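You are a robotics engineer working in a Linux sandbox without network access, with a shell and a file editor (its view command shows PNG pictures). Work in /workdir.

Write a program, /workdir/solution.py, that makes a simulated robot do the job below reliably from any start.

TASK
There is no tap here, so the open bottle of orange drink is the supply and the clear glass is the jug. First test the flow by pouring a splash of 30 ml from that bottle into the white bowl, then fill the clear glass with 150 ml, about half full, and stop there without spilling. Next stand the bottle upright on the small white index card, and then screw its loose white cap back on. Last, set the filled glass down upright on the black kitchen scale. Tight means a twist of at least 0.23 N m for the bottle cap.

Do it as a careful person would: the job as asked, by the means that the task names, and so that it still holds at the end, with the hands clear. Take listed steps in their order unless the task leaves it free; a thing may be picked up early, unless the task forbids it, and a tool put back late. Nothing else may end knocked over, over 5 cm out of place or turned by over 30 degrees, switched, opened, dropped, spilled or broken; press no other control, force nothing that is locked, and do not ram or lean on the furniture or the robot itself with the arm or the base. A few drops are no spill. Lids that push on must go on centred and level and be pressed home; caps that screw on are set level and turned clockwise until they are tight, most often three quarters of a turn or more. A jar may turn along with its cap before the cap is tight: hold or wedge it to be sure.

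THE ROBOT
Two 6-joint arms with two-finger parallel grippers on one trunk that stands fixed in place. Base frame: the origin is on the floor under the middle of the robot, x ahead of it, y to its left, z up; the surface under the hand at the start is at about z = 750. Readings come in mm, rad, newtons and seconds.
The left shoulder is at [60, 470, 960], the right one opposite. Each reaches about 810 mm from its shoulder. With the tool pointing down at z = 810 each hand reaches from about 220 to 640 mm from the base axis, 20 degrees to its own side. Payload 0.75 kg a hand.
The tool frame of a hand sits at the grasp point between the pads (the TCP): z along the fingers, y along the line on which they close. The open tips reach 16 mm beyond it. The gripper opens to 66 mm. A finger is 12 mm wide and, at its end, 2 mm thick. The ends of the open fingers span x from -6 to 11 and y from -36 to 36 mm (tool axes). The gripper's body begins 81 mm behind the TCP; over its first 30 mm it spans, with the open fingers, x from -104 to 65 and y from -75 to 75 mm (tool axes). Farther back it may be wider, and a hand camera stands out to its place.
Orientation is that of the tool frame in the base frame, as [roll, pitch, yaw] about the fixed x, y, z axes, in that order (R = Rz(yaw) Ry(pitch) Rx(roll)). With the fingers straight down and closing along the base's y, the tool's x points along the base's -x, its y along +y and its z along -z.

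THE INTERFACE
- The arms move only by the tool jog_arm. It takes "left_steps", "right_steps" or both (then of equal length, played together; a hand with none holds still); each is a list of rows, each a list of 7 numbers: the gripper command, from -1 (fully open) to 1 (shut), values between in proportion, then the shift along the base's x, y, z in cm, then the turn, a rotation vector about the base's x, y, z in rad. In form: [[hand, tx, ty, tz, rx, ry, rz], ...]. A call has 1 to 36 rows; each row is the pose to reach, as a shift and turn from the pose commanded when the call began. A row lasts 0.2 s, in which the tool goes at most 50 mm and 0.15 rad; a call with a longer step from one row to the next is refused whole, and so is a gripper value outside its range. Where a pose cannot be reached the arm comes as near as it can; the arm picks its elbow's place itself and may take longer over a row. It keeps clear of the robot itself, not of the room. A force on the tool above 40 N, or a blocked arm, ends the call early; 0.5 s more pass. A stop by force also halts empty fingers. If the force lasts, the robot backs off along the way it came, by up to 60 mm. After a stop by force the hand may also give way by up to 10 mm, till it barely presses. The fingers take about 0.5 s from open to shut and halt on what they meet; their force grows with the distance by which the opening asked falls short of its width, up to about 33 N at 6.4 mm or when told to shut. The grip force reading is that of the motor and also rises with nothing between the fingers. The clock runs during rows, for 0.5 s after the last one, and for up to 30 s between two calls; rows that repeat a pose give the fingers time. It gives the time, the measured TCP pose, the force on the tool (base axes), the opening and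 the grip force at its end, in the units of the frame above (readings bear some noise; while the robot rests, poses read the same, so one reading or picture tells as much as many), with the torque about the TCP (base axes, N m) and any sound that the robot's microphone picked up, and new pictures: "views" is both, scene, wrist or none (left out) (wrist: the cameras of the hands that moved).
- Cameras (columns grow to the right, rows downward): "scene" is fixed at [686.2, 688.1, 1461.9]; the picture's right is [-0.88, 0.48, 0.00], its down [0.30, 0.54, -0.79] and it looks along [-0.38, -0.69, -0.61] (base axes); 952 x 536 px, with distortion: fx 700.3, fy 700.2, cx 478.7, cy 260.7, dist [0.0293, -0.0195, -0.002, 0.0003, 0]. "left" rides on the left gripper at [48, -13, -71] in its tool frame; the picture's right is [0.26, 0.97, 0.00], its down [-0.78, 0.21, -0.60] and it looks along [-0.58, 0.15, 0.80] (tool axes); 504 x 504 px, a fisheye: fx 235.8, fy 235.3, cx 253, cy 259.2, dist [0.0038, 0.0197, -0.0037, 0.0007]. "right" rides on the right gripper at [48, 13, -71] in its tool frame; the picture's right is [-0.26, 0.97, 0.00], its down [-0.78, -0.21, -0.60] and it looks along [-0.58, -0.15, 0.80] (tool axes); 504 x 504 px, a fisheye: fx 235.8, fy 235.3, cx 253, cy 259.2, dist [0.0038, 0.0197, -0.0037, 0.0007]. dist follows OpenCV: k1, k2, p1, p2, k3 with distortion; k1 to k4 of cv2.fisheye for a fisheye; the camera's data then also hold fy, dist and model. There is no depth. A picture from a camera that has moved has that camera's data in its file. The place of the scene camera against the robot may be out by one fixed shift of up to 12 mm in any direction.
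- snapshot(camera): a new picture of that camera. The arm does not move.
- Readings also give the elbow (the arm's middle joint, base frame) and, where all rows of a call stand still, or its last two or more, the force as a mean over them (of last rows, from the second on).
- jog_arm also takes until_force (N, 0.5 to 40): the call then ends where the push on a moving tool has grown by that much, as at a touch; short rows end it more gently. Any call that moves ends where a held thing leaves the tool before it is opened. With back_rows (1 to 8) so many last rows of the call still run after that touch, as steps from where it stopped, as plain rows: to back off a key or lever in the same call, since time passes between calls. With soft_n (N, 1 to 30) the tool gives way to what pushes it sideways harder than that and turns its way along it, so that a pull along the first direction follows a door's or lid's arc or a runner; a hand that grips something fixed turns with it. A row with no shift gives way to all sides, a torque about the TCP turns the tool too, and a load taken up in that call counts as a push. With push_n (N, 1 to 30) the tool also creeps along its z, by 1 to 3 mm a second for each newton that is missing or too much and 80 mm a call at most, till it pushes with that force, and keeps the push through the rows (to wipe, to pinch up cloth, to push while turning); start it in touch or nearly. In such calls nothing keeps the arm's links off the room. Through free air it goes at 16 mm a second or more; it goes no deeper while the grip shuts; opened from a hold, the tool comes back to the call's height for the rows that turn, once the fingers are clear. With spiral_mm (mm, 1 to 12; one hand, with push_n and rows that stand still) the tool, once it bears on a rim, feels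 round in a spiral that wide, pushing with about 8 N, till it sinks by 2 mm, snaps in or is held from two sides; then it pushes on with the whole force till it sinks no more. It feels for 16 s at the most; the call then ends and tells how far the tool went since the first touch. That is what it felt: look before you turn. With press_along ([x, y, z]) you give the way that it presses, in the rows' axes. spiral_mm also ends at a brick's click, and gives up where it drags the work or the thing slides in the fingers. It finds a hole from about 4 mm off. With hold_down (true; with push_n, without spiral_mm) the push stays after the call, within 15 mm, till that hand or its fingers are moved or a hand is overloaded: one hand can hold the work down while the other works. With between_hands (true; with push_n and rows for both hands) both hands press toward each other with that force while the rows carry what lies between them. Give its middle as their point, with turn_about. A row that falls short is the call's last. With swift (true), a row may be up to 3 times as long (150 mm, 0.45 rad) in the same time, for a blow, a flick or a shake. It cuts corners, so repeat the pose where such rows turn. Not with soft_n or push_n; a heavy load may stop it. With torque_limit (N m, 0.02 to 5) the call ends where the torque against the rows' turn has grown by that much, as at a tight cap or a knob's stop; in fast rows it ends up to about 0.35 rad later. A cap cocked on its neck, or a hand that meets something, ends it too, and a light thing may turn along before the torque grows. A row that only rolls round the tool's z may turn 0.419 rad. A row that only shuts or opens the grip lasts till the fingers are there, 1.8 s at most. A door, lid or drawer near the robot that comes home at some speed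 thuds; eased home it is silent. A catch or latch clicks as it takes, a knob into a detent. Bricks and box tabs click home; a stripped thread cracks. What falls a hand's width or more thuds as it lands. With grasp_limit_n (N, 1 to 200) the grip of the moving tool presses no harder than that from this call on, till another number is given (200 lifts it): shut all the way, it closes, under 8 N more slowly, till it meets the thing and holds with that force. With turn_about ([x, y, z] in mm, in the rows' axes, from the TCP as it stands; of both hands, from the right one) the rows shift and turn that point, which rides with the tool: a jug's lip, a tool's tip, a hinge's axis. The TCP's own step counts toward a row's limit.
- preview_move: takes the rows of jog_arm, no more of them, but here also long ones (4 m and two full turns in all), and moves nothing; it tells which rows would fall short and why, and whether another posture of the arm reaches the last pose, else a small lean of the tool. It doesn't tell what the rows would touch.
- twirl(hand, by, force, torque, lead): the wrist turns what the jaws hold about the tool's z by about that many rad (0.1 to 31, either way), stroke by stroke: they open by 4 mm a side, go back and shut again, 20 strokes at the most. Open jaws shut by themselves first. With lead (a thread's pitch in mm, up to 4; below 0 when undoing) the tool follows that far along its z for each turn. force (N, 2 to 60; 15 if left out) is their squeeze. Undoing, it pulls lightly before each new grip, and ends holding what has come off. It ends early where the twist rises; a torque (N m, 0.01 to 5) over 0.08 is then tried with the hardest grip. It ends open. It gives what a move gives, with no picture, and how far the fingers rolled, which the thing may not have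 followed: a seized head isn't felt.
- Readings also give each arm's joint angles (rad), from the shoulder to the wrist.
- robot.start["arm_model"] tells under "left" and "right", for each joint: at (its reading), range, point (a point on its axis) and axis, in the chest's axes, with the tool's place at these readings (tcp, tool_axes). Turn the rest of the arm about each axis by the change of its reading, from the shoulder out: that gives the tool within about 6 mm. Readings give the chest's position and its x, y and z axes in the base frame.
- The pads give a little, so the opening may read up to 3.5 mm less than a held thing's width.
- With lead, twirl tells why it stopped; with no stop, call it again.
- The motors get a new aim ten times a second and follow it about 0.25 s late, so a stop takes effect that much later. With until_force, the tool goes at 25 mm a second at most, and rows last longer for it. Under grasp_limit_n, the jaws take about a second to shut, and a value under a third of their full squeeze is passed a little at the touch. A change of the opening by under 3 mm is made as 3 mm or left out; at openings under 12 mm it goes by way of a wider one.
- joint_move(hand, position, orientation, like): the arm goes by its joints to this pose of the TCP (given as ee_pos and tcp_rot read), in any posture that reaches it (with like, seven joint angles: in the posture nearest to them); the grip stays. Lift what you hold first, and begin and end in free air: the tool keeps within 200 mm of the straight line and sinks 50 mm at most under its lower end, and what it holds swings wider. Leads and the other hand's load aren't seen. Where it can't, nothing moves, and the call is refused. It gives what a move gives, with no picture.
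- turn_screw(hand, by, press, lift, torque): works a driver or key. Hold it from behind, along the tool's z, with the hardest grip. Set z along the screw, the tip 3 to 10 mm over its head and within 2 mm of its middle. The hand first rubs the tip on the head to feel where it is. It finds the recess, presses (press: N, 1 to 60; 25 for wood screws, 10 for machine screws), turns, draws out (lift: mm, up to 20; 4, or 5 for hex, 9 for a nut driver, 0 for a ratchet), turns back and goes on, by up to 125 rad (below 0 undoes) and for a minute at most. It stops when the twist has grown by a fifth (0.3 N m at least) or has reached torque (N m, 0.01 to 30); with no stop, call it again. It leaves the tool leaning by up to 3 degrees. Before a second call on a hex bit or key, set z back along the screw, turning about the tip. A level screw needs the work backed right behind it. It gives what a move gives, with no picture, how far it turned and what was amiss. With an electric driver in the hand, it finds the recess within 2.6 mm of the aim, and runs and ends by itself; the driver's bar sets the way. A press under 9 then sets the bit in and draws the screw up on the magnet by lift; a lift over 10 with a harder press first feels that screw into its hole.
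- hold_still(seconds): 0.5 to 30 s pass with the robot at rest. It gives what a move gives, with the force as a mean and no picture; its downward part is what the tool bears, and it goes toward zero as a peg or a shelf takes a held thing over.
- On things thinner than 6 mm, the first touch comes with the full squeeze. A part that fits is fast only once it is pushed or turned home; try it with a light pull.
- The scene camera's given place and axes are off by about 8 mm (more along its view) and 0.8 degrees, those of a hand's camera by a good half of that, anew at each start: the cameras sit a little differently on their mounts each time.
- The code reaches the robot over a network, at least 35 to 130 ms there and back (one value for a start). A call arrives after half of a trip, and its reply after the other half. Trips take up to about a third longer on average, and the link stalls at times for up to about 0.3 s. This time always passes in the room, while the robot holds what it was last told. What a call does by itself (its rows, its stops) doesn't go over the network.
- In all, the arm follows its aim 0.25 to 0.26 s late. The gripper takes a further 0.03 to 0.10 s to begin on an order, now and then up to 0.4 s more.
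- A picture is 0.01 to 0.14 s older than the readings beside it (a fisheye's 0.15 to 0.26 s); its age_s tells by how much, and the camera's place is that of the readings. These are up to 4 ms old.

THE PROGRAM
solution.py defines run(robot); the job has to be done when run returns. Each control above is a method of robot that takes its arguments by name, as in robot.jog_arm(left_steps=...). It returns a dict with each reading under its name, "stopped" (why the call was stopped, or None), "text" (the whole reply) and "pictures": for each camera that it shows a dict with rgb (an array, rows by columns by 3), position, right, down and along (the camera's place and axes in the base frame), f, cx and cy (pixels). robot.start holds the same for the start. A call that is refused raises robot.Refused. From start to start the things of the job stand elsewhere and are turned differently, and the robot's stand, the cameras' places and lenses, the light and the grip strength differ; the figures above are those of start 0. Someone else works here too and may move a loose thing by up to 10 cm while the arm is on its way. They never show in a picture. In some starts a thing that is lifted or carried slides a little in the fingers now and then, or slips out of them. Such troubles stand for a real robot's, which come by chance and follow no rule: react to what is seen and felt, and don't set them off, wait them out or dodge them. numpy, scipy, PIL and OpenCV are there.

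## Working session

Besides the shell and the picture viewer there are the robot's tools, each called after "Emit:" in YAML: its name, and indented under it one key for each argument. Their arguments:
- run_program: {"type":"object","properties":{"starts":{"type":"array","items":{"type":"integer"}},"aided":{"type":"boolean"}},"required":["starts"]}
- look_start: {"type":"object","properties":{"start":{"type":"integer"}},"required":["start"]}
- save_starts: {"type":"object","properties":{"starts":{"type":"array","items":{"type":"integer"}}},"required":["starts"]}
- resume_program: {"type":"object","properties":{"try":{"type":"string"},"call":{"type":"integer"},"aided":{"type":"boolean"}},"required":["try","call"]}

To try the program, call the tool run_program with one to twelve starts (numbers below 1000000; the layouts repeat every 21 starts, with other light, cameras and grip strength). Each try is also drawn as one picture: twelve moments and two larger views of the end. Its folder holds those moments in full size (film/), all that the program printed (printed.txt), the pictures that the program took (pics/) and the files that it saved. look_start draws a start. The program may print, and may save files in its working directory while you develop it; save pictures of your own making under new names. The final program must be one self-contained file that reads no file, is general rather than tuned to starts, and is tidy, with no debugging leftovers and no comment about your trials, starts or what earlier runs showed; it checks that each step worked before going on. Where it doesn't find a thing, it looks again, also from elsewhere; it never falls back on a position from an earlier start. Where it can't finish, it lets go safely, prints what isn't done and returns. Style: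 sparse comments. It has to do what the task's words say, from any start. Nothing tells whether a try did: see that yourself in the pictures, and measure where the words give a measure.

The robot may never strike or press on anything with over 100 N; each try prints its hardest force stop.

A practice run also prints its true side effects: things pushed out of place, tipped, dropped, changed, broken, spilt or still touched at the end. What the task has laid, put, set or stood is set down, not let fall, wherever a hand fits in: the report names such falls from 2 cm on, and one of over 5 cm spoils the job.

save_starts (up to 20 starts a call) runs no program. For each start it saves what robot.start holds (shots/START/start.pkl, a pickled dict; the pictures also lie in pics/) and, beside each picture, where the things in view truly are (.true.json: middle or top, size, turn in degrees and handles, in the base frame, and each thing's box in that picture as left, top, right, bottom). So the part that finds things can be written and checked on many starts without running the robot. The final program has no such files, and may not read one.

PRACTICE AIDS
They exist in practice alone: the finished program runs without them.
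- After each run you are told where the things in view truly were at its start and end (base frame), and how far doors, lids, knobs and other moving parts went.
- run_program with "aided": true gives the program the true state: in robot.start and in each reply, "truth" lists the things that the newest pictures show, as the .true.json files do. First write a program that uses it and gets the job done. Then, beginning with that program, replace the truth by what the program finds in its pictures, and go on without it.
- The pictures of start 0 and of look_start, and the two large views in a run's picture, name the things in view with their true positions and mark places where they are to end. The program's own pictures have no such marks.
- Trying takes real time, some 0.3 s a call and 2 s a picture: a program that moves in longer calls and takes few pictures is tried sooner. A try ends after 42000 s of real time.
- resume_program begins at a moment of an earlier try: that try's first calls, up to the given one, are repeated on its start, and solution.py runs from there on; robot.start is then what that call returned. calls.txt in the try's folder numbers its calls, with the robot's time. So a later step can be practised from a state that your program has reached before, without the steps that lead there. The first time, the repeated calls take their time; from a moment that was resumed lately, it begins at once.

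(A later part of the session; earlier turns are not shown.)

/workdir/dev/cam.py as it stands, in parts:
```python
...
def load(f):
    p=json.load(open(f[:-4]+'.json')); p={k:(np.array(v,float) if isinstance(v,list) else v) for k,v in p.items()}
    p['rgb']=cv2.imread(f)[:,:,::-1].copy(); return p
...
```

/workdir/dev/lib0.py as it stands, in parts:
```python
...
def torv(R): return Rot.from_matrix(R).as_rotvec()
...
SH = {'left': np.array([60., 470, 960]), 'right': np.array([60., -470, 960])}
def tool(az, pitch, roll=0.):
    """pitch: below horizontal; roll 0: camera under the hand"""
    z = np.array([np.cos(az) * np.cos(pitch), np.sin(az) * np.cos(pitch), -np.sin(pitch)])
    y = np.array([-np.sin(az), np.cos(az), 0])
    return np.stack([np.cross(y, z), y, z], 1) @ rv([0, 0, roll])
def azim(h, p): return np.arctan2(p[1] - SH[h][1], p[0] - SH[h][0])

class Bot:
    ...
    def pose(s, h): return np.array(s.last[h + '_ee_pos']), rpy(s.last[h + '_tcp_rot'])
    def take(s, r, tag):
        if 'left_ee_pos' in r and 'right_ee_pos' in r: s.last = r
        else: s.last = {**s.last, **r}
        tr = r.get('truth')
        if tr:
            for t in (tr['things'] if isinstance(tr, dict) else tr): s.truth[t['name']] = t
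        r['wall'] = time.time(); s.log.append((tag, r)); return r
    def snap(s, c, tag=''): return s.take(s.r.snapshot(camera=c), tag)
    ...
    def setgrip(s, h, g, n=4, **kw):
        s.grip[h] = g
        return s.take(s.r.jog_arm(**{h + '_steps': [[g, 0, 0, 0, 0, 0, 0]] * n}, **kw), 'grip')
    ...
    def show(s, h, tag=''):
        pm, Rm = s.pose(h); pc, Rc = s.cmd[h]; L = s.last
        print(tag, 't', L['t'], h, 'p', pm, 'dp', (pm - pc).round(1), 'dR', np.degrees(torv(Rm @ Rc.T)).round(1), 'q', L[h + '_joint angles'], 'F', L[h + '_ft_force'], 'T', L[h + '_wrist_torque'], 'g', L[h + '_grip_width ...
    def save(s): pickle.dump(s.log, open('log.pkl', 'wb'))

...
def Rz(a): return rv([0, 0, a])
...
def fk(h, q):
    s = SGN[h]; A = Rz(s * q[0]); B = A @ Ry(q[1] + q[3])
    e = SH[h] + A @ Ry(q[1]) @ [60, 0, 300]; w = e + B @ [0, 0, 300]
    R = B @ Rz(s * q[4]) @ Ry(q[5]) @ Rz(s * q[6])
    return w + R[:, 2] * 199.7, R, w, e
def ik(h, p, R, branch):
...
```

View /workdir/view/a.png

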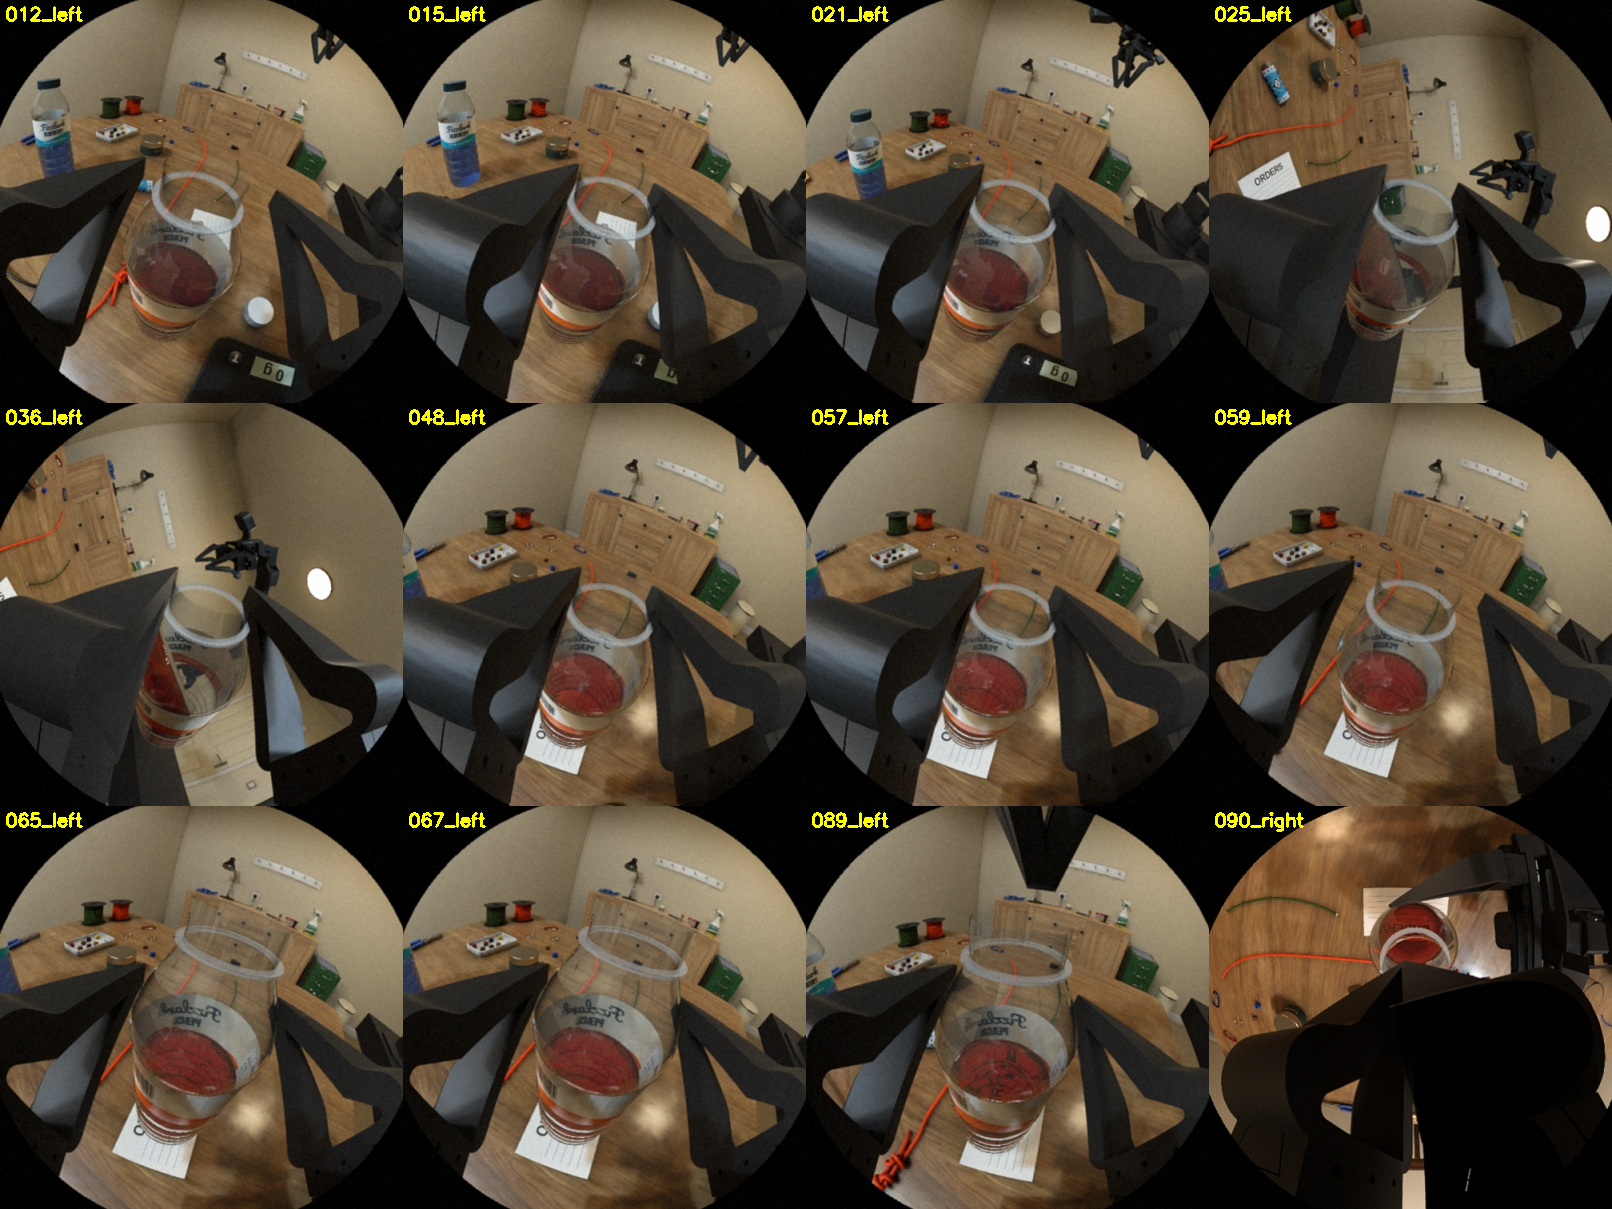

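View /workdir/runs/011_start2/film.png

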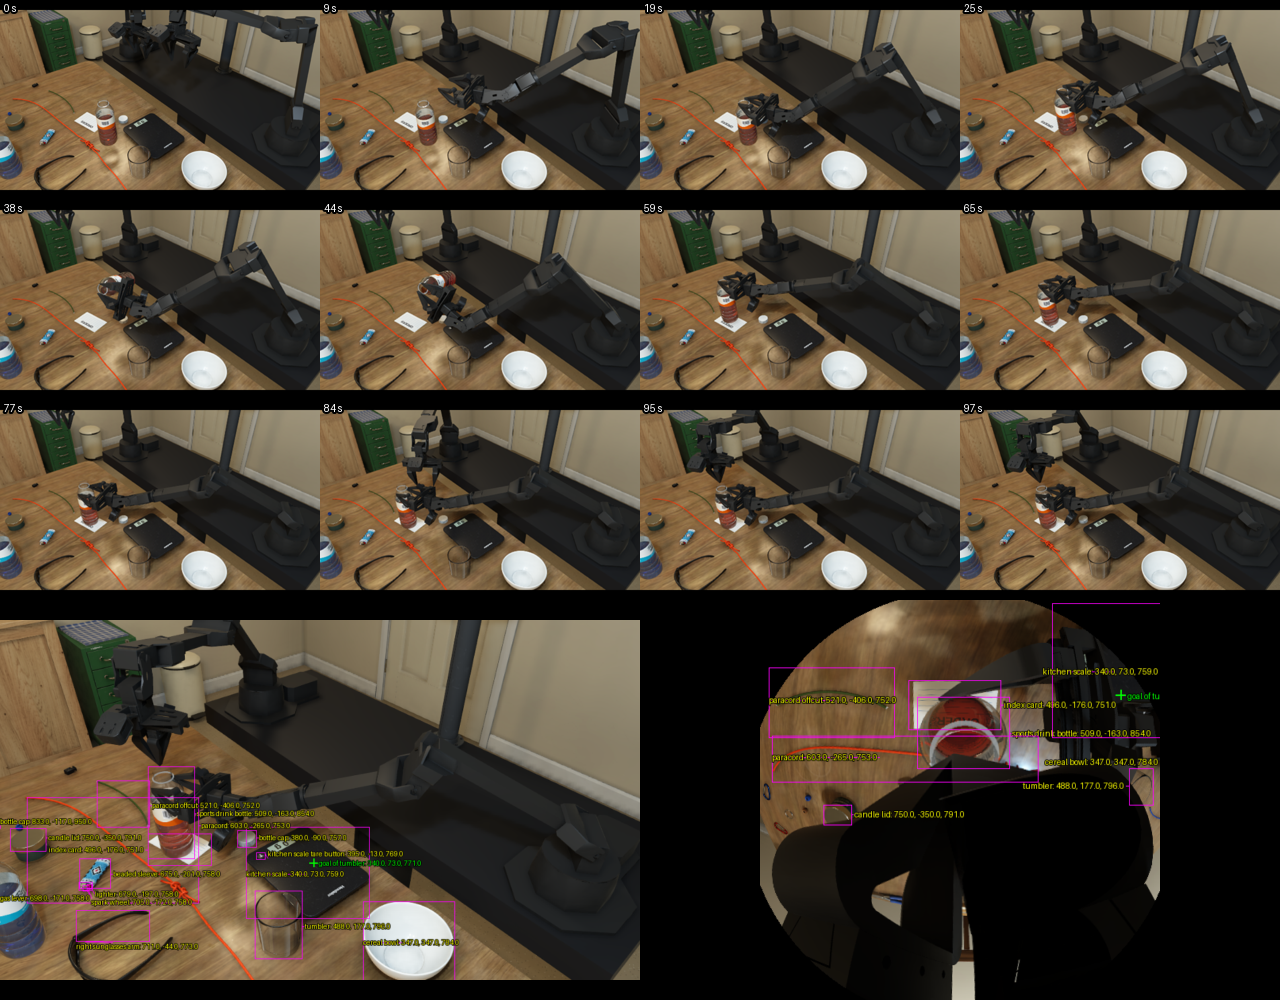

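```bash
cd /workdir
python3 - <<'E'
import pickle,glob,numpy as np
exec(open('dev/lib0.py').read())
rows=[]
for f in sorted(glob.glob('runs/*/fl.pkl')):
    for h,q0,q1,c,d,g in pickle.load(open(f,'rb')):
        p,R,w,e=fk(h,q1); rad=lambda x:np.hypot(*(x-SH[h])[:2])
        if d[1] and abs(q1[1]-q0[1])>.002: print(f[5:15],h[0],int(d[1]),int(g),'r',int(rad(e)),int(rad(w)),int(rad(p)),'off',int(1e3*(q1[1]-c[1])),'| el',int(d[3]),int(1e3*(q1[3]-c[3])),'mv',int(1e3*(q1[1]-q0[1])))
E
```

```text
007_start2 l 1 66 r 210 398 598 off 4 | el -1 14 mv 330
007_start2 l 1 66 r 212 400 600 off 10 | el -1 11 mv 7
007_start2 l -1 66 r 210 399 599 off 41 | el 1 0 mv -10
007_start2 r 1 66 r 142 358 549 off 5 | el -1 12 mv 186
007_start2 r 1 66 r 143 359 549 off 7 | el -1 10 mv 4
007_start2 r -1 66 r 142 359 551 off 46 | el 0 7 mv -2
007_start2 l 1 65 r 239 460 659 off 10 | el -1 12 mv 146
007_start2 l -1 33 r 230 460 659 off 66 | el 1 -1 mv -43
007_start2 l -1 33 r 227 459 659 off 64 | el -1 13 mv -19
007_start2 l -1 33 r 226 459 659 off 63 | el 0 13 mv -5
007_start2 l 1 33 r 227 460 659 off 19 | el 0 12 mv 7
007_start2 l -1 33 r 226 459 659 off 66 | el 1 0 mv -2
007_start2 l -1 33 r 226 458 658 off 65 | el -1 19 mv -3
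007_start2 l 1 33 r 227 460 660 off 24 | el -1 12 mv 7
007_start2 l -1 33 r 226 460 660 off 66 | el 1 -4 mv -7
007_start2 l 1 33 r 226 459 659 off 23 | el -1 14 mv 3
009_start2 r -1 66 r 87 380 393 off 37 | el 1 -30 mv -263
009_start2 l 1 66 r 124 393 564 off -15 | el 1 -2 mv 40
009_start2 l 1 66 r 193 430 604 off -17 | el -1 14 mv 264
009_start2 l 1 66 r 195 431 604 off -14 | el -1 16 mv 9
009_start2 l 1 66 r 230 480 657 off -18 | el -1 22 mv 157
009_start2 l 1 66 r 231 482 659 off -14 | el -1 19 mv 9
009_start2 l -1 66 r 229 482 659 off 26 | el 1 0 mv -14
009_start2 l 1 66 r 231 481 658 off -15 | el 1 5 mv 14
009_start2 l -1 34 r 198 486 661 off 54 | el -1 13 mv -153
009_start2 l -1 34 r 193 482 659 off 49 | el 1 -2 mv -23
009_start2 l -1 34 r 2 265 293 off 1 | el 1 -6 mv -691
009_start2 l 1 34 r 10 270 292 off -31 | el 1 0 mv 39
009_start2 l 1 34 r 11 272 293 off -29 | el -1 9 mv 5
009_start2 l 1 34 r 82 307 295 off -29 | el -1 5 mv 234
009_start2 l -1 34 r 81 306 296 off 4 | el 1 -14 mv -6
009_start2 l 1 34 r 159 317 292 off -28 | el -1 2 mv 277
009_start2 l 1 34 r 186 317 293 off -34 | el -1 9 mv 108
009_start2 l 1 34 r 187 319 294 off -33 | el -1 8 mv 5
010_start2 r 1 66 r 200 500 559 off -19 | el -1 17 mv 440
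010_start2 r 1 66 r 255 554 608 off -32 | el -1 52 mv 272
010_start2 r 1 66 r 256 555 609 off -38 | el -1 61 mv 10
010_start2 l 1 34 r 191 326 287 off 2 | el -1 3 mv 11
010_start2 l 1 34 r 194 326 287 off 3 | el 1 -12 mv 14
010_start2 l 1 34 r 195 325 287 off 4 | el 1 -19 mv 2
010_start2 l 1 34 r 196 325 286 off 6 | el 1 -20 mv 5
010_start2 l 1 34 r 197 324 286 off 3 | el -1 2 mv 7
010_start2 l 1 34 r 199 325 287 off 5 | el -1 1 mv 5
010_start2 l 1 34 r 199 325 286 off 5 | el 0 0 mv 2
010_start2 l 1 34 r 200 325 286 off 4 | el 0 -1 mv 4
010_start2 l 1 34 r 201 325 285 off 3 | el 0 -1 mv 3
010_start2 l -1 34 r 189 323 285 off 30 | el 1 -14 mv -49
011_start2 r -1 66 r 87 380 393 off 37 | el 1 -30 mv -263
011_start2 l 1 66 r 128 374 556 off -20 | el 1 3 mv 52
011_start2 l 1 66 r 209 411 595 off -22 | el -1 19 mv 321
011_start2 l 1 66 r 211 412 596 off -21 | el -1 21 mv 7
011_start2 l -1 66 r 207 414 597 off 21 | el -1 15 mv -14
011_start2 l 1 66 r 214 414 597 off -11 | el 1 0 mv 28
011_start2 l 1 66 r 237 465 651 off -19 | el -1 24 mv 113
011_start2 l 1 66 r 239 467 653 off -15 | el -1 22 mv 7
011_start2 l -1 35 r 218 467 654 off 47 | el -1 22 mv -100
011_start2 l -1 35 r 215 467 654 off 47 | el -1 20 mv -16
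011_start2 l -1 35 r 214 466 653 off 45 | el 1 7 mv -5
011_start2 l 1 35 r 220 473 653 off -3 | el -1 12 mv 30
011_start2 l 1 35 r 232 476 653 off -5 | el -1 17 mv 59
011_start2 l 1 35 r 246 484 652 off -10 | el -1 23 mv 69
011_start2 l 1 35 r 261 496 652 off -12 | el -1 33 mv 88
011_start2 l -1 35 r 213 466 655 off 39 | el 1 9 mv -253
011_start2 l 1 35 r 217 467 653 off 0 | el 0 9 mv 19
011_start2 l -1 35 r 213 467 653 off 43 | el 1 7 mv -17
011_start2 l 1 35 r 214 467 653 off -3 | el 0 7 mv 2
011_start2 l 1 35 r 287 575 772 off 0 | el -1 40 mv 448
011_start2 l 1 35 r 289 575 773 off -1 | el -1 33 mv 20
011_start2 l 1 35 r 291 577 775 off 6 | el -1 19 mv 20
011_start2 l 1 34 r 291 575 772 off -7 | el -1 29 mv -2
011_start2 l 1 65 r 295 576 773 off -9 | el -1 28 mv 54
011_start2 r 1 0 r 195 495 496 off -4 | el -1 -3 mv 97
011_start2 r 1 0 r 196 496 496 off -4 | el 1 -21 mv 7
011_start2 r 1 0 r 197 497 496 off -4 | el -1 -6 mv 5
011_start2 r -1 0 r 197 497 496 off 36 | el 1 -16 mv -2
011_start2 r 1 0 r 245 542 542 off -15 | el -1 20 mv 230
011_start2 r 1 0 r 249 545 545 off -3 | el -1 0 mv 21
011_start2 r -1 0 r 249 545 544 off 49 | el 1 -25 mv -2
011_start4 r -1 66 r 84 378 390 off 30 | el -1 -5 mv -45
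011_start4 l 1 66 r 181 447 631 off -23 | el 1 7 mv 237
011_start4 l 1 66 r 246 484 670 off -23 | el -1 31 mv 304
011_start4 l 1 66 r 248 488 672 off -20 | el -1 27 mv 7
011_start4 l -1 66 r 245 487 671 off 21 | el 1 14 mv -16
011_start4 l 1 66 r 275 542 728 off -26 | el -1 32 mv 190
011_start4 l -1 0 r 262 542 729 off 34 | el -1 25 mv -82
011_start4 l -1 0 r 261 542 729 off 34 | el 0 21 mv -8
011_start4 l -1 0 r 260 542 729 off 32 | el 1 3 mv -4
011_start4 l 1 0 r 302 601 798 off -44 | el -1 66 mv 394
011_start4 l 1 0 r 302 601 798 off -56 | el -1 99 mv 4
011_start4 l 1 0 r 302 601 799 off -80 | el -1 148 mv 3
011_start4 l 1 0 r 302 601 799 off -102 | el -1 164 mv 8
011_start4 l 1 0 r 302 600 798 off -144 | el -1 210 mv -14
011_start4 l 1 0 r 301 599 796 off -208 | el -1 288 mv -14
011_start4 l 1 0 r 300 596 794 off -296 | el -1 414 mv -23
011_start4 l 1 65 r 300 596 793 off -432 | el -1 562 mv -2
011_start4 r 1 62 r 196 488 496 off -39 | el 1 -3 mv 428
```

```bash
cd /workdir; cat > dev/e7.py <<'E'
def flat(a): return np.array([np.cos(a), np.sin(a), 0])
def run(robot):
    b = Bot(robot)
    try: go(b)
    finally: b.save()
def near(b, name):
    for tag, r in b.log[::-1]:
        c = [t for t in (r.get('truth') or []) if t['name'] == name and t['centre'][0] < 700]
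        if c: return c[0]
def tr(b, *names):
    print('    ', *[f"{n[:6]} {t['centre']} y{t['yaw']} t{t.get('tilt')}" for n in names for t in [near(b, n)]])
def reach(h, p, lim=572, p0=np.pi / 2):
    az = azim(h, p)
    for pit in np.arange(p0, 0, -.02):
        R = tool(az, pit)
        if np.linalg.norm(p - R[:, 2] * 199.7 - SH[h]) < lim: return R, pit
BOT, CAP, CARD = 'sports drink bottle', 'bottle cap', 'index card'
def go(b):
    robot = b.r; h = 'right'
    B = np.array(near(b, BOT)['centre']); C = np.array(near(b, CARD)['centre']); K = np.array(near(b, CAP)['centre'])
    mode = {493: 'W', 499: 'P', 510: 'P', 481: 'WP'}[int(B[0])]
    for a in SH: b.jm(a, *b.pose(a), 1)
    b.jpath('left', [0.2, 0.1, 0, 1.3, 0, 1.7, 0])
    N = np.array([B[0], B[1], 953.]); R, pit = reach(h, N); print('pitch', pit)
    b.jpath(h, ik(h, N - R[:, 2] * 90, R, 1)); b.line(h, N - R[:, 2] * 45, R); b.snap(h)
    b.line(h, N, R, v=10); b.show(h); b.snap(h)
    b.setgrip(h, 1.); b.show(h); b.snap(h); tr(b, BOT)
    b.line(h, N + [0, 0, 25], R, v=10); b.snap(h); tr(b, BOT)
    off = np.array(near(b, BOT)['centre']) - b.pose(h)[0]
    R2 = Rz(azim(h, C) - azim(h, N)) @ R; S = np.array([C[0] - off[0], C[1] - off[1], 953.])
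    b.line(h, S + [0, 0, 25], R2); b.snap(h); tr(b, BOT)
    for dz in (8, 0, -5):
        b.line(h, S + [0, 0, dz], R2, v=5, it=0); b.show(h, 'down')
    b.line(h, b.pose(h)[0] + [0, 0, 1.], R2, it=0); b.show(h, 'up')
    b.setgrip(h, -1.); b.snap(h); b.show(h, 'open'); tr(b, BOT)
    b.line(h, S - R2[:, 2] * 30 + [0, 0, 40], R2); b.snap(h); tr(b, BOT, CARD)
    B = np.array(near(b, BOT)['centre']); N = np.array([B[0], B[1], 962.]); Rn, pit = reach(h, N, 580); print('cap pitch', pit)
    R = tool(azim(h, K), pit); K1 = np.array([K[0], K[1], 769.])
    b.line(h, K1 + [0, 0, 250], R); b.line(h, K1 + [0, 0, 45], R); b.snap(h)
    b.line(h, K1, R, v=6); b.show(h, 'at cap'); b.snap(h)
    b.setgrip(h, 1.); b.show(h, 'grip cap'); b.snap(h); tr(b, CAP)
    b.line(h, K1 + [0, 0, 240], R); b.show(h, 'up'); b.snap(h); tr(b, CAP)
    b.line(h, N + [0, 0, 35], Rn); b.snap(h); tr(b, CAP, BOT)
    for k in range(2):
        c = np.array(near(b, CAP)['centre']); P = b.pose(h)[0] + np.array([B[0], B[1], 975]) - c
        b.line(h, P, Rn); b.snap(h); b.show(h, 'over'); tr(b, CAP, BOT)
    for dz in (-10, -14, -18, -22, -26, -30):
        b.line(h, P + [0, 0, dz], Rn, v=4, it=0); b.snap(h); b.show(h, 'set'); tr(b, CAP, BOT)
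        if b.err[0][2] > 4: break
    if 'W' in mode:
        for k in range(2):
            r = b.take(robot.twirl(hand=h, by=5., force=30., torque=0.3, lead=3.), 'tw'); print(r['text'][:300]); b.snap(h); b.show(h, 'twirl'); tr(b, CAP, BOT, CARD)
    if 'P' in mode:
        def jog(rows, **kw):
            r = b.take(robot.jog_arm(right_steps=[[float(x) for x in q] for q in rows], **kw), 'j'); print(r['stopped']); return r
        jog([[-.6, 0, 0, 0, 0, 0, 0]] * 2 + [[-.6, 0, 0, 0, 0, 0, .1 * i] for i in range(1, 8)])
        for k in range(6):
            jog([[1, 0, 0, 0, 0, 0, 0]] * 3); b.show(h, 'shut')
            p0, R0 = b.pose(h)
            r = jog([[1, 0, 0, 0, 0, 0, 0]] * 5 + [[1, 0, 0, 0, 0, 0, -.07 * i] for i in range(1, 21)], push_n=20., press_along=[0., 0., -1.], torque_limit=.35)
            if k == 0: print(r['text'])
            b.snap(h); b.show(h, 'turn'); tr(b, CAP, BOT, CARD)
            p1, R1 = b.pose(h); a = torv(R0 @ R1.T)[2]
            jog([[1, 0, 0, .5, 0, 0, 0], [1, 0, 0, 1, 0, 0, 0]] + [[-.6, 0, 0, 1., 0, 0, 0]] * 3 + [[-.6, 0, 0, 1., 0, 0, a * i / 12] for i in range(1, 13)]); b.show(h, 'back')
    b.setgrip(h, -1.); b.cmd[h] = b.pose(h)
    b.line(h, b.pose(h)[0] + [0, 0, 50], it=0); b.snap(h); tr(b, CAP, BOT, CARD)
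E
cat dev/lib0.py dev/e7.py > solution.py
```

```text
(no output)
```

Emit:
run_program:
  starts: [2,8,12]
  aided: true

```text
start 2: the program ran to its end; ended at 121 s after 77 calls; force stops 0; side effects: none; picture: runs/012_start2/film.png
truly, at the start (base frame, mm): sports drink bottle middle [493.0, -27.0, 852.0], turned 30.0 degrees; cereal bowl middle [347.0, 347.0, 784.0], turned -168.0 degrees; tumbler middle [488.0, 177.0, 796.0], turned -16.0 degrees; index card middle [496.0, -176.0, 751.0], turned -75.0 degrees; kitchen scale middle [340.0, 73.0, 759.0], turned 0.0 degrees; bottle cap middle [380.0, -90.0, 757.0], turned -90.0 degrees; kitchen scale tare button middle [395.0, -13.0, 769.0], slid to -0.0 (shut 0.0, open 2.0)
truly, at the end (base frame, mm): sports drink bottle middle [494.0, -170.0, 854.0], turned 13.0 degrees; cereal bowl middle [347.0, 347.0, 784.0], turned -168.0 degrees; tumbler middle [488.0, 177.0, 796.0], turned -16.0 degrees; index card middle [496.0, -176.0, 751.0], turned -75.0 degrees; kitchen scale middle [340.0, 73.0, 759.0], turned 0.0 degrees; bottle cap middle [494.0, -170.0, 953.0], turned 106.0 degrees; paracord middle [603.0, -265.0, 753.0]; shaker lid middle [626.0, 286.0, 831.0], turned -52.0 degrees; pepper dial middle [626.0, 286.0, 830.0], turned to 90.0 degrees (shut 0.0, open 90.0); kitchen scale tare button middle [395.0, -13.0, 769.0], slid to -0.0 (shut 0.0, open 2.0); beaded sleeve middle [675.0, -201.0, 758.0], turned 130.0 degrees; lighter middle [679.0, -197.0, 758.0], turned 130.0 degrees; bottle cap middle [833.0, -117.0, 950.0], turned -110.0 degrees; gas lever middle [698.0, -171.0, 758.0], slid to -0.0 (shut 0.0, open 3.0); spark wheel middle [705.0, -172.0, 758.0],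 turned to 0.0 degrees (shut 0.0, open 360.0); shaker lid middle [656.0, 248.0, 831.0], turned -70.0 degrees
truly, parts that move: kitchen scale tare button slides from 0 (shut) to 2 (open) mm: -0 at the start, -0 to -0 on the way, -0 at the end; pepper dial turns from 0 (shut) to 90 (open) degrees: 90 at the start, 90 to 90 on the way, 90 at the end; salt dial turns from 0 (shut) to 90 (open) degrees: 0 at the start, 0 to 0 on the way, 0 at the end; right sunglasses arm turns from 0 (shut) to 90 (open) degrees: 0 at the start, 0 to 0 on the way, 0 at the end; left sunglasses arm turns from 0 (shut) to 82 (open) degrees: -0 at the start, -0 to -0 on the way, -0 at the end; gas lever slides from 0 (shut) to 3 (open) mm: -0 at the start, -0 to -0 on the way, -0 at the end; spark wheel turns from 0 (shut) to 360 (open) degrees: 0 at the start, 0 to 0 on the way, 0 at the end
86.6] err [0.6 0.3 0. ] [ 0.1 -0.2 -0.1] 0 F [27.4, 17.0, 6.0] T [-0.11, -0.01, 0.03] g 39.6 32.9
     bottle [499.0, -171.0, 975.0] y-104.0 t1 sports [498.0, -171.0, 854.0] y18.0 t0
set t 68.0 r [494.7, -168.4, 979.6] err [0.6 0.2 3. ] [ 0.  0. -0.] 0 F [25.8, 16.9, 7.3] T [-0.3, 0.29, -0.07] g 39.6 33.1
     bottle [498.0, -171.0, 968.0] y-104.0 t0 sports [498.0, -171.0, 854.0] y18.0 t0
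set t 69.3 r [494.3, -168.6, 971.5] err [ 0.2  0.  -1.1] [-0.2  0.2  0.1] 0 F [28.0, 19.3, 5.9] T [-0.29, 0.28, -0.03] g 39.6 32.8
     bottle [498.0, -171.0, 960.0] y-104.0 t0 sports [498.0, -171.0, 854.0] y18.0 t0
set t 70.5 r [494.4, -168.2, 968.3] err [ 0.3  0.4 -0.3] [-0.1  0.1  0.2] 0 F [26.0, 18.1, 5.1] T [-0.24, 0.27, -0.01] g 39.6 33.1
     bottle [498.0, -171.0, 957.0] y-104.0 t0 sports [498.0, -171.0, 854.0] y18.0 t0
set t 71.7 r [494.0, -168.9, 966.3] err [-0.1 -0.3  1.7] [-0.  -0.   0.1] 0 F [23.5, 16.5, 6.3] T [-0.46, 0.42, 0.01] g 39.6 33.5
     bottle [498.0, -171.0, 955.0] y-104.0 t0 sports [498.0, -171.0, 854.0] y18.0 t0
set t 73.1 r [494.6, -168.7, 965.9] err [ 0.5 -0.1  5.3] [ 0.2 -0.3 -0. ] 0 F [-6.9, -5.0, 7.3] T [-0.74, 0.27, 0.01] g 39.6 33.4
     bottle [498.0, -171.0, 955.0] y-104.0 t0 sports [498.0, -170.0, 854.0] y18.0 t0
t: 115.1
left_ee_pos: [440.0, 392.1, 1114.6]
left_tcp_rot: [3.141, 0.071, 2.943]
left_ft_force: [1.2, 0.5, -0.7]
left_wrist_torque: [0.02, 0.01, -0.01]
left_grip_width: 66.0
left_grip_force: 0.1
left_joint angles: [0.201, 0.066, 0.0, 1.307, 0.0, 1.696, 0.002]
left_elbow: [138.0, 453.9, 1255.1]
right
twirl t 115.1 r [499.9, -171.1, 1006.1] err [ 0.5 -0.1  5.3] [ 0.2 -0.3 -0. ] 0 F [-13.7, -9.7, -10.4] T [0.29, -0.28, 0.04] g 66.0 0.1
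     bottle [494.0, -170.0, 953.0] y106.0 t0 sports [494.0, -170.0, 854.0] y13.0 t0 index  [496.0, -176.0, 751.0] y-75.0 t0
t: 117.8
left_ee_pos: [440.0, 392.1, 1114.7]
left_tcp_rot: [3.141, 0.071, 2.943]
left_ft_force: [1.7, -0.6, 0.1]
left_mean force: [1.02, -0.03, 0.13]
left_wrist_torque: [-0.02, -0.01, -0.02]
left_grip_width: 66.0
left_grip_force: 0.0
left_joint angles: [0.201, 0.066, 0.0, 1.307, 0.0, 1.696, 0.002]
l
twirl t 117.8 r [499.9, -171.1, 1006.7] err [ 0.5 -0.1  5.3] [ 0.2 -0.3 -0. ] 0 F [-1.7, -0.5, -5.2] T [-0.12, -0.06, -0.06] g 0.0 26.0
     bottle [494.0, -170.0, 953.0] y106.0 t0 sports [494.0, -170.0, 854.0] y13.0 t0 index  [496.0, -176.0, 751.0] y-75.0 t0
     bottle [494.0, -170.0, 953.0] y106.0 t0 sports [494.0, -170.0, 854.0] y13.0 t0 index  [496.0, -176.0, 751.0] y-75.0 t0

start 8: the program ran to its end; ended at 145 s after 92 calls; force stops 0; side effects: none; picture: runs/012_start8/film.png
truly, at the start (base frame, mm): sports drink bottle middle [499.0, -95.0, 852.0], turned 1.0 degrees; cereal bowl middle [391.0, 320.0, 784.0], turned -108.0 degrees; tumbler middle [497.0, 17.0, 796.0], turned 162.0 degrees; index card middle [480.0, -200.0, 751.0], turned -90.0 degrees; kitchen scale middle [333.0, 32.0, 759.0], turned -4.0 degrees; bottle cap middle [380.0, -140.0, 757.0], turned -90.0 degrees; kitchen scale tare button middle [382.0, -58.0, 769.0], slid to -0.0 (shut 0.0, open 2.0); shaker lid middle [627.0, 235.0, 831.0], turned -52.0 degrees; pepper dial middle [626.0, 236.0, 830.0], turned to 90.0 degrees (shut 0.0, open 90.0); paracord middle [580.0, 153.0, 753.0]; shaker lid middle [656.0, 198.0, 831.0], turned -70.0 degrees; salt dial middle [657.0, 198.0, 830.0], turned to 0.0 degrees (shut 0.0, open 90.0); pepper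 shaker middle [627.0, 235.0, 791.0], turned -52.0 degrees; salt shaker middle [656.0, 198.0, 791.0], turned -70.0 degrees
truly, at the end (base frame, mm): sports drink bottle middle [505.0, -129.0, 853.0], turned -173.0 degrees; cereal bowl middle [391.0, 320.0, 784.0], turned -108.0 degrees; tumbler middle [497.0, 17.0, 796.0], turned 162.0 degrees; index card middle [481.0, -201.0, 754.0], turned -89.0 degrees; kitchen scale middle [333.0, 32.0, 759.0], turned -4.0 degrees; bottle cap middle [505.0, -124.0, 953.0], turned 69.0 degrees; kitchen scale tare button middle [382.0, -58.0, 769.0], slid to -0.0 (shut 0.0, open 2.0); paracord middle [603.0, -315.0, 753.0]; beaded sleeve middle [675.0, -251.0, 758.0], turned 130.0 degrees; lighter middle [679.0, -247.0, 758.0], turned 130.0 degrees; gas lever middle [698.0, -221.0, 758.0], slid to -0.0 (shut 0.0, open 3.0); spark wheel middle [705.0, -222.0, 758.0], turned to 0.0 degrees (shut 0.0, open 360.0); right sunglasses arm middle [711.0, -94.0, 773.0], turned to 0.0 degrees (shut 0.0, open 90.0); paracord offcut middle [521.0, -456.0, 752.0]; left sunglasses arm middle [696.0, 26.0, 773.0], turned to -0.0 degrees (shut 0.0, open 82.0); candle lid middle [750.0, -400.0, 791.0], turned -90.0 degrees
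truly, parts that move: kitchen scale tare button slides from 0 (shut) to 2 (open) mm: -0 at the start, -0 to -0 on the way, -0 at the end; pepper dial turns from 0 (shut) to 90 (open) degrees: 90 at the start, 90 to 90 on the way, 90 at the end; salt dial turns from 0 (shut) to 90 (open) degrees: 0 at the start, 0 to 0 on the way, 0 at the end; right sunglasses arm turns from 0 (shut) to 90 (open) degrees: 0 at the start, 0 to 0 on the way, 0 at the end; left sunglasses arm turns from 0 (shut) to 82 (open) degrees: -0 at the start, -0 to -0 on the way, -0 at the end; gas lever slides from 0 (shut) to 3 (open) mm: -0 at the start, -0 to -0 on the way, -0 at the end; spark wheel turns from 0 (shut) to 360 (open) degrees: 0 at the start, 0 to 0 on the way, 0 at the end
 54.2 22.3
     bottle [500.0, -192.0, 956.0] y168.0 t5 sports [507.0, -187.0, 856.0] y-56.0 t5 index  [480.0, -200.0, 751.0] y-90.0 t0
None
back t 92.0 r [488.8, -192.0, 933.0] err [1.4 0.5 4.7] [ 0.6 -0.8 -0.2] 0 F [-5.5, -1.4, 14.1] T [0.27, 0.22, -0.03] g 54.9 12.5
None
shut t 93.2 r [489.1, -191.3, 933.9] err [1.4 0.5 4.7] [ 0.6 -0.8 -0.2] 0 F [-12.5, -5.8, 11.6] T [0.49, -0.05, -0.04] g 54.9 22.0
None
turn t 98.8 r [495.8, -193.6, 931.4] err [1.4 0.5 4.7] [ 0.6 -0.8 -0.2] 0 F [11.2, 5.7, 28.6] T [-0.24, 0.19, 0.02] g 51.8 20.9
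     bottle [504.0, -191.0, 955.0] y160.0 t7 sports [514.0, -182.0, 856.0] y-63.0 t7 index  [480.0, -200.0, 751.0] y-90.0 t0
None
back t 103.0 r [488.3, -199.4, 911.7] err [1.4 0.5 4.7] [ 0.6 -0.8 -0.2] 0 F [-9.7, -6.7, 0.8] T [-0.05, 0.05, -0.03] g 52.7 0.1
None
shut t 104.6 r [488.5, -199.3, 911.6] err [1.4 0.5 4.7] [ 0.6 -0.8 -0.2] 0 F [-5.8, -5.3, 1.1] T [-0.11, 0.07, 0.07] g 0.0 17.5
None
turn t 110.3 r [498.0, -195.2, 851.7] err [1.4 0.5 4.7] [ 0.6 -0.8 -0.2] 0 F [2.2, -0.1, 17.6] T [-0.13, -0.84, 0.14] g 0.0 17.2
     bottle [559.0, -221.0, 950.0] y106.0 t18 sports [545.0, -193.0, 855.0] y-96.0 t18 index  [480.0, -200.0, 751.0] y-90.0 t0
None
back t 114.6 r [492.3, -196.6, 850.7] err [1.4 0.5 4.7] [ 0.6 -0.8 -0.2] 0 F [0.8, 0.0, 7.5] T [0.32, -0.14, -0.09] g 52.4 0.0
None
shut t 116.6 r [492.1, -196.4, 851.7] err [1.4 0.5 4.7] [ 0.6 -0.8 -0.2] 0 F [-11.6, -7.5, 7.8] T [0.66, -0.58, -0.04] g 0.0 17.3
None
turn t 123.8 r [497.5, -188.0, 847.9] err [1.4 0.5 4.7] [ 0.6 -0.8 -0.2] 0 F [-5.4, -1.4, 23.6] T [0.48, -1.27, 0.11] g 0.0 17.3
     bottle [564.0, -192.0, 951.0] y31.0 t16 sports [545.0, -172.0, 855.0] y-156.0 t16 index  [481.0, -201.0, 751.0] y-89.0 t0
None
back t 128.3 r [495.7, -190.8, 848.7] err [1.4 0.5 4.7] [ 0.6 -0.8 -0.2] 0 F [-3.2, -1.3, 16.6] T [0.9, 0.0, -0.21] g 52.7 0.0
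None
shut t 129.8 r [495.4, -190.0, 848.5] err [1.4 0.5 4.7] [ 0.6 -0.8 -0.2] 0 F [3.5, 2.6, 17.7] T [0.77, 0.19, -0.2] g 0.0 11.4
None
turn t 137.4 r [500.1, -192.9, 842.5] err [1.4 0.5 4.7] [ 0.6 -0.8 -0.2] 0 F [5.1, 2.1, 25.4] T [0.32, -0.31, -0.01] g 0.0 12.0
     bottle [575.0, -193.0, 947.0] y10.0 t22 sports [547.0, -168.0, 854.0] y180.0 t22 index  [481.0, -201.0, 751.0] y-89.0 t0
None
back t 141.8 r [500.3, -191.4, 848.5] err [1.4 0.5 4.7] [ 0.6 -0.8 -0.2] 0 F [0.0, -3.0, 18.6] T [2.16, -0.65, -0.3] g 52.7 0.1
     bottle [505.0, -124.0, 953.0] y69.0 t3 sports [505.0, -129.0, 853.0] y-173.0 t3 index  [481.0, -201.0, 754.0] y-89.0 t3

start 12: the program ran to its end; ended at 190 s after 101 calls; force stops 0; side effects: none; picture: runs/012_start12/film.png
truly, at the start (base frame, mm): sports drink bottle middle [481.0, -28.0, 852.0], turned -91.0 degrees; cereal bowl middle [338.0, 252.0, 784.0], turned 100.0 degrees; tumbler middle [490.0, 94.0, 796.0], turned 102.0 degrees; index card middle [476.0, -255.0, 751.0], turned -44.0 degrees; kitchen scale middle [337.0, 27.0, 759.0], turned 0.0 degrees; kitchen scale tare button middle [392.0, -59.0, 769.0], slid to -0.0 (shut 0.0, open 2.0); bottle cap middle [380.0, -140.0, 757.0], turned -90.0 degrees
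truly, at the end (base frame, mm): sports drink bottle middle [484.0, -261.0, 854.0], turned -101.0 degrees; cereal bowl middle [338.0, 252.0, 784.0], turned 100.0 degrees; tumbler middle [490.0, 94.0, 796.0], turned 102.0 degrees; index card middle [477.0, -255.0, 751.0], turned -44.0 degrees; kitchen scale middle [337.0, 27.0, 759.0], turned 0.0 degrees; bottle cap middle [484.0, -261.0, 953.0], turned 75.0 degrees; paracord middle [603.0, -315.0, 753.0]; beaded sleeve middle [675.0, -251.0, 758.0], turned 130.0 degrees; paracord offcut middle [521.0, -456.0, 752.0]; lighter middle [679.0, -247.0, 758.0], turned 130.0 degrees; kitchen scale tare button middle [392.0, -59.0, 769.0], slid to -0.0 (shut 0.0, open 2.0); gas lever middle [698.0, -221.0, 758.0], slid to -0.0 (shut 0.0, open 3.0); spark wheel middle [705.0, -222.0, 758.0], turned to 0.0 degrees (shut 0.0, open 360.0); shaker lid middle [627.0, 235.0, 831.0], turned -52.0 degrees; pepper dial middle [626.0, 236.0, 830.0], turned to 90.0 degrees (shut 0.0, open 90.0); bottle cap middle [833.0, -167.0, 950.0], turned -110.0 degrees
truly, parts that move: kitchen scale tare button slides from 0 (shut) to 2 (open) mm: -0 at the start, -0 to -0 on the way, -0 at the end; pepper dial turns from 0 (shut) to 90 (open) degrees: 90 at the start, 90 to 90 on the way, 90 at the end; salt dial turns from 0 (shut) to 90 (open) degrees: 0 at the start, 0 to 0 on the way, 0 at the end; left sunglasses arm turns from 0 (shut) to 82 (open) degrees: -0 at the start, -0 to -0 on the way, -0 at the end; right sunglasses arm turns from 0 (shut) to 90 (open) degrees: 0 at the start, 0 to 0 on the way, 0 at the end; spark wheel turns from 0 (shut) to 360 (open) degrees: 0 at the start, 0 to 0 on the way, 0 at the end; gas lever slides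 from 0 (shut) to 3 (open) mm: -0 at the start, -0 to -0 on the way, -0 at the end
 0.0 25.8
     bottle [484.0, -264.0, 953.0] y60.0 t1 sports [482.0, -264.0, 855.0] y-109.0 t1 index  [476.0, -255.0, 751.0] y-44.0 t0
None
back t 149.2 r [475.4, -269.2, 979.7] err [2.7 1.3 6.1] [ 0.4 -0.8  0.1] 0 F [-13.4, -6.0, 10.6] T [0.39, -0.08, -0.1] g 52.3 0.1
None
shut t 150.8 r [475.0, -267.8, 977.1] err [2.7 1.3 6.1] [ 0.4 -0.8  0.1] 0 F [-4.7, -1.0, 11.9] T [-0.12, -0.09, 0.0] g 0.0 23.5
None
turn t 154.4 r [476.2, -265.5, 976.4] err [2.7 1.3 6.1] [ 0.4 -0.8  0.1] 0 F [3.0, 4.0, 24.5] T [-0.38, 0.13, 0.33] g 0.0 23.9
     bottle [484.0, -264.0, 953.0] y54.0 t1 sports [483.0, -264.0, 854.0] y-107.0 t1 index  [476.0, -255.0, 751.0] y-44.0 t0
None
back t 158.8 r [475.2, -269.7, 979.8] err [2.7 1.3 6.1] [ 0.4 -0.8  0.1] 0 F [-11.4, -6.7, 9.0] T [0.42, -0.07, -0.06] g 52.6 0.0
None
shut t 160.4 r [475.3, -268.6, 977.1] err [2.7 1.3 6.1] [ 0.4 -0.8  0.1] 0 F [-3.6, -1.4, 11.6] T [-0.21, 0.13, -0.05] g 0.0 25.8
None
turn t 163.8 r [476.8, -264.9, 976.3] err [2.7 1.3 6.1] [ 0.4 -0.8  0.1] 0 F [4.9, 5.2, 26.8] T [-0.36, 0.0, 0.39] g 0.0 25.5
     bottle [484.0, -264.0, 953.0] y54.0 t1 sports [483.0, -263.0, 854.0] y-106.0 t1 index  [476.0, -255.0, 751.0] y-44.0 t0
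None
back t 168.2 r [475.4, -268.4, 979.5] err [2.7 1.3 6.1] [ 0.4 -0.8  0.1] 0 F [-10.5, -3.3, 11.3] T [0.19, -0.07, -0.06] g 52.4 0.1
None
shut t 169.7 r [475.5, -267.5, 977.1] err [2.7 1.3 6.1] [ 0.4 -0.8  0.1] 0 F [-9.2, -2.2, 8.7] T [0.05, -0.31, -0.06] g 0.0 22.6
None
turn t 172.9 r [476.6, -264.0, 976.2] err [2.7 1.3 6.1] [ 0.4 -0.8  0.1] 0 F [1.5, 3.7, 22.4] T [-0.22, -0.28, 0.38] g 0.0 23.6
     bottle [484.0, -263.0, 953.0] y53.0 t0 sports [483.0, -262.0, 854.0] y-104.0 t0 index  [476.0, -255.0, 751.0] y-44.0 t0
None
back t 177.3 r [475.7, -268.7, 980.0] err [2.7 1.3 6.1] [ 0.4 -0.8  0.1] 0 F [-10.8, -5.5, 11.8] T [0.4, 0.07, -0.11] g 52.3 0.1
None
shut t 178.9 r [475.4, -267.2, 976.9] err [2.7 1.3 6.1] [ 0.4 -0.8  0.1] 0 F [-11.3, -4.1, 7.9] T [0.06, -0.52, -0.04] g 0.0 25.8
None
turn t 182.9 r [476.2, -263.0, 976.3] err [2.7 1.3 6.1] [ 0.4 -0.8  0.1] 0 F [2.0, 5.1, 24.5] T [-0.27, -0.12, 0.3] g 0.0 25.5
     bottle [484.0, -262.0, 953.0] y52.0 t0 sports [483.0, -262.0, 854.0] y-103.0 t0 index  [477.0, -255.0, 751.0] y-44.0 t0
None
back t 187.1 r [475.6, -269.6, 979.5] err [2.7 1.3 6.1] [ 0.4 -0.8  0.1] 0 F [-8.2, -4.2, 12.8] T [0.08, 0.19, -0.07] g 53.0 0.0
     bottle [484.0, -261.0, 953.0] y75.0 t0 sports [484.0, -261.0, 854.0] y-101.0 t0 index  [477.0, -255.0, 751.0] y-44.0 t0
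```

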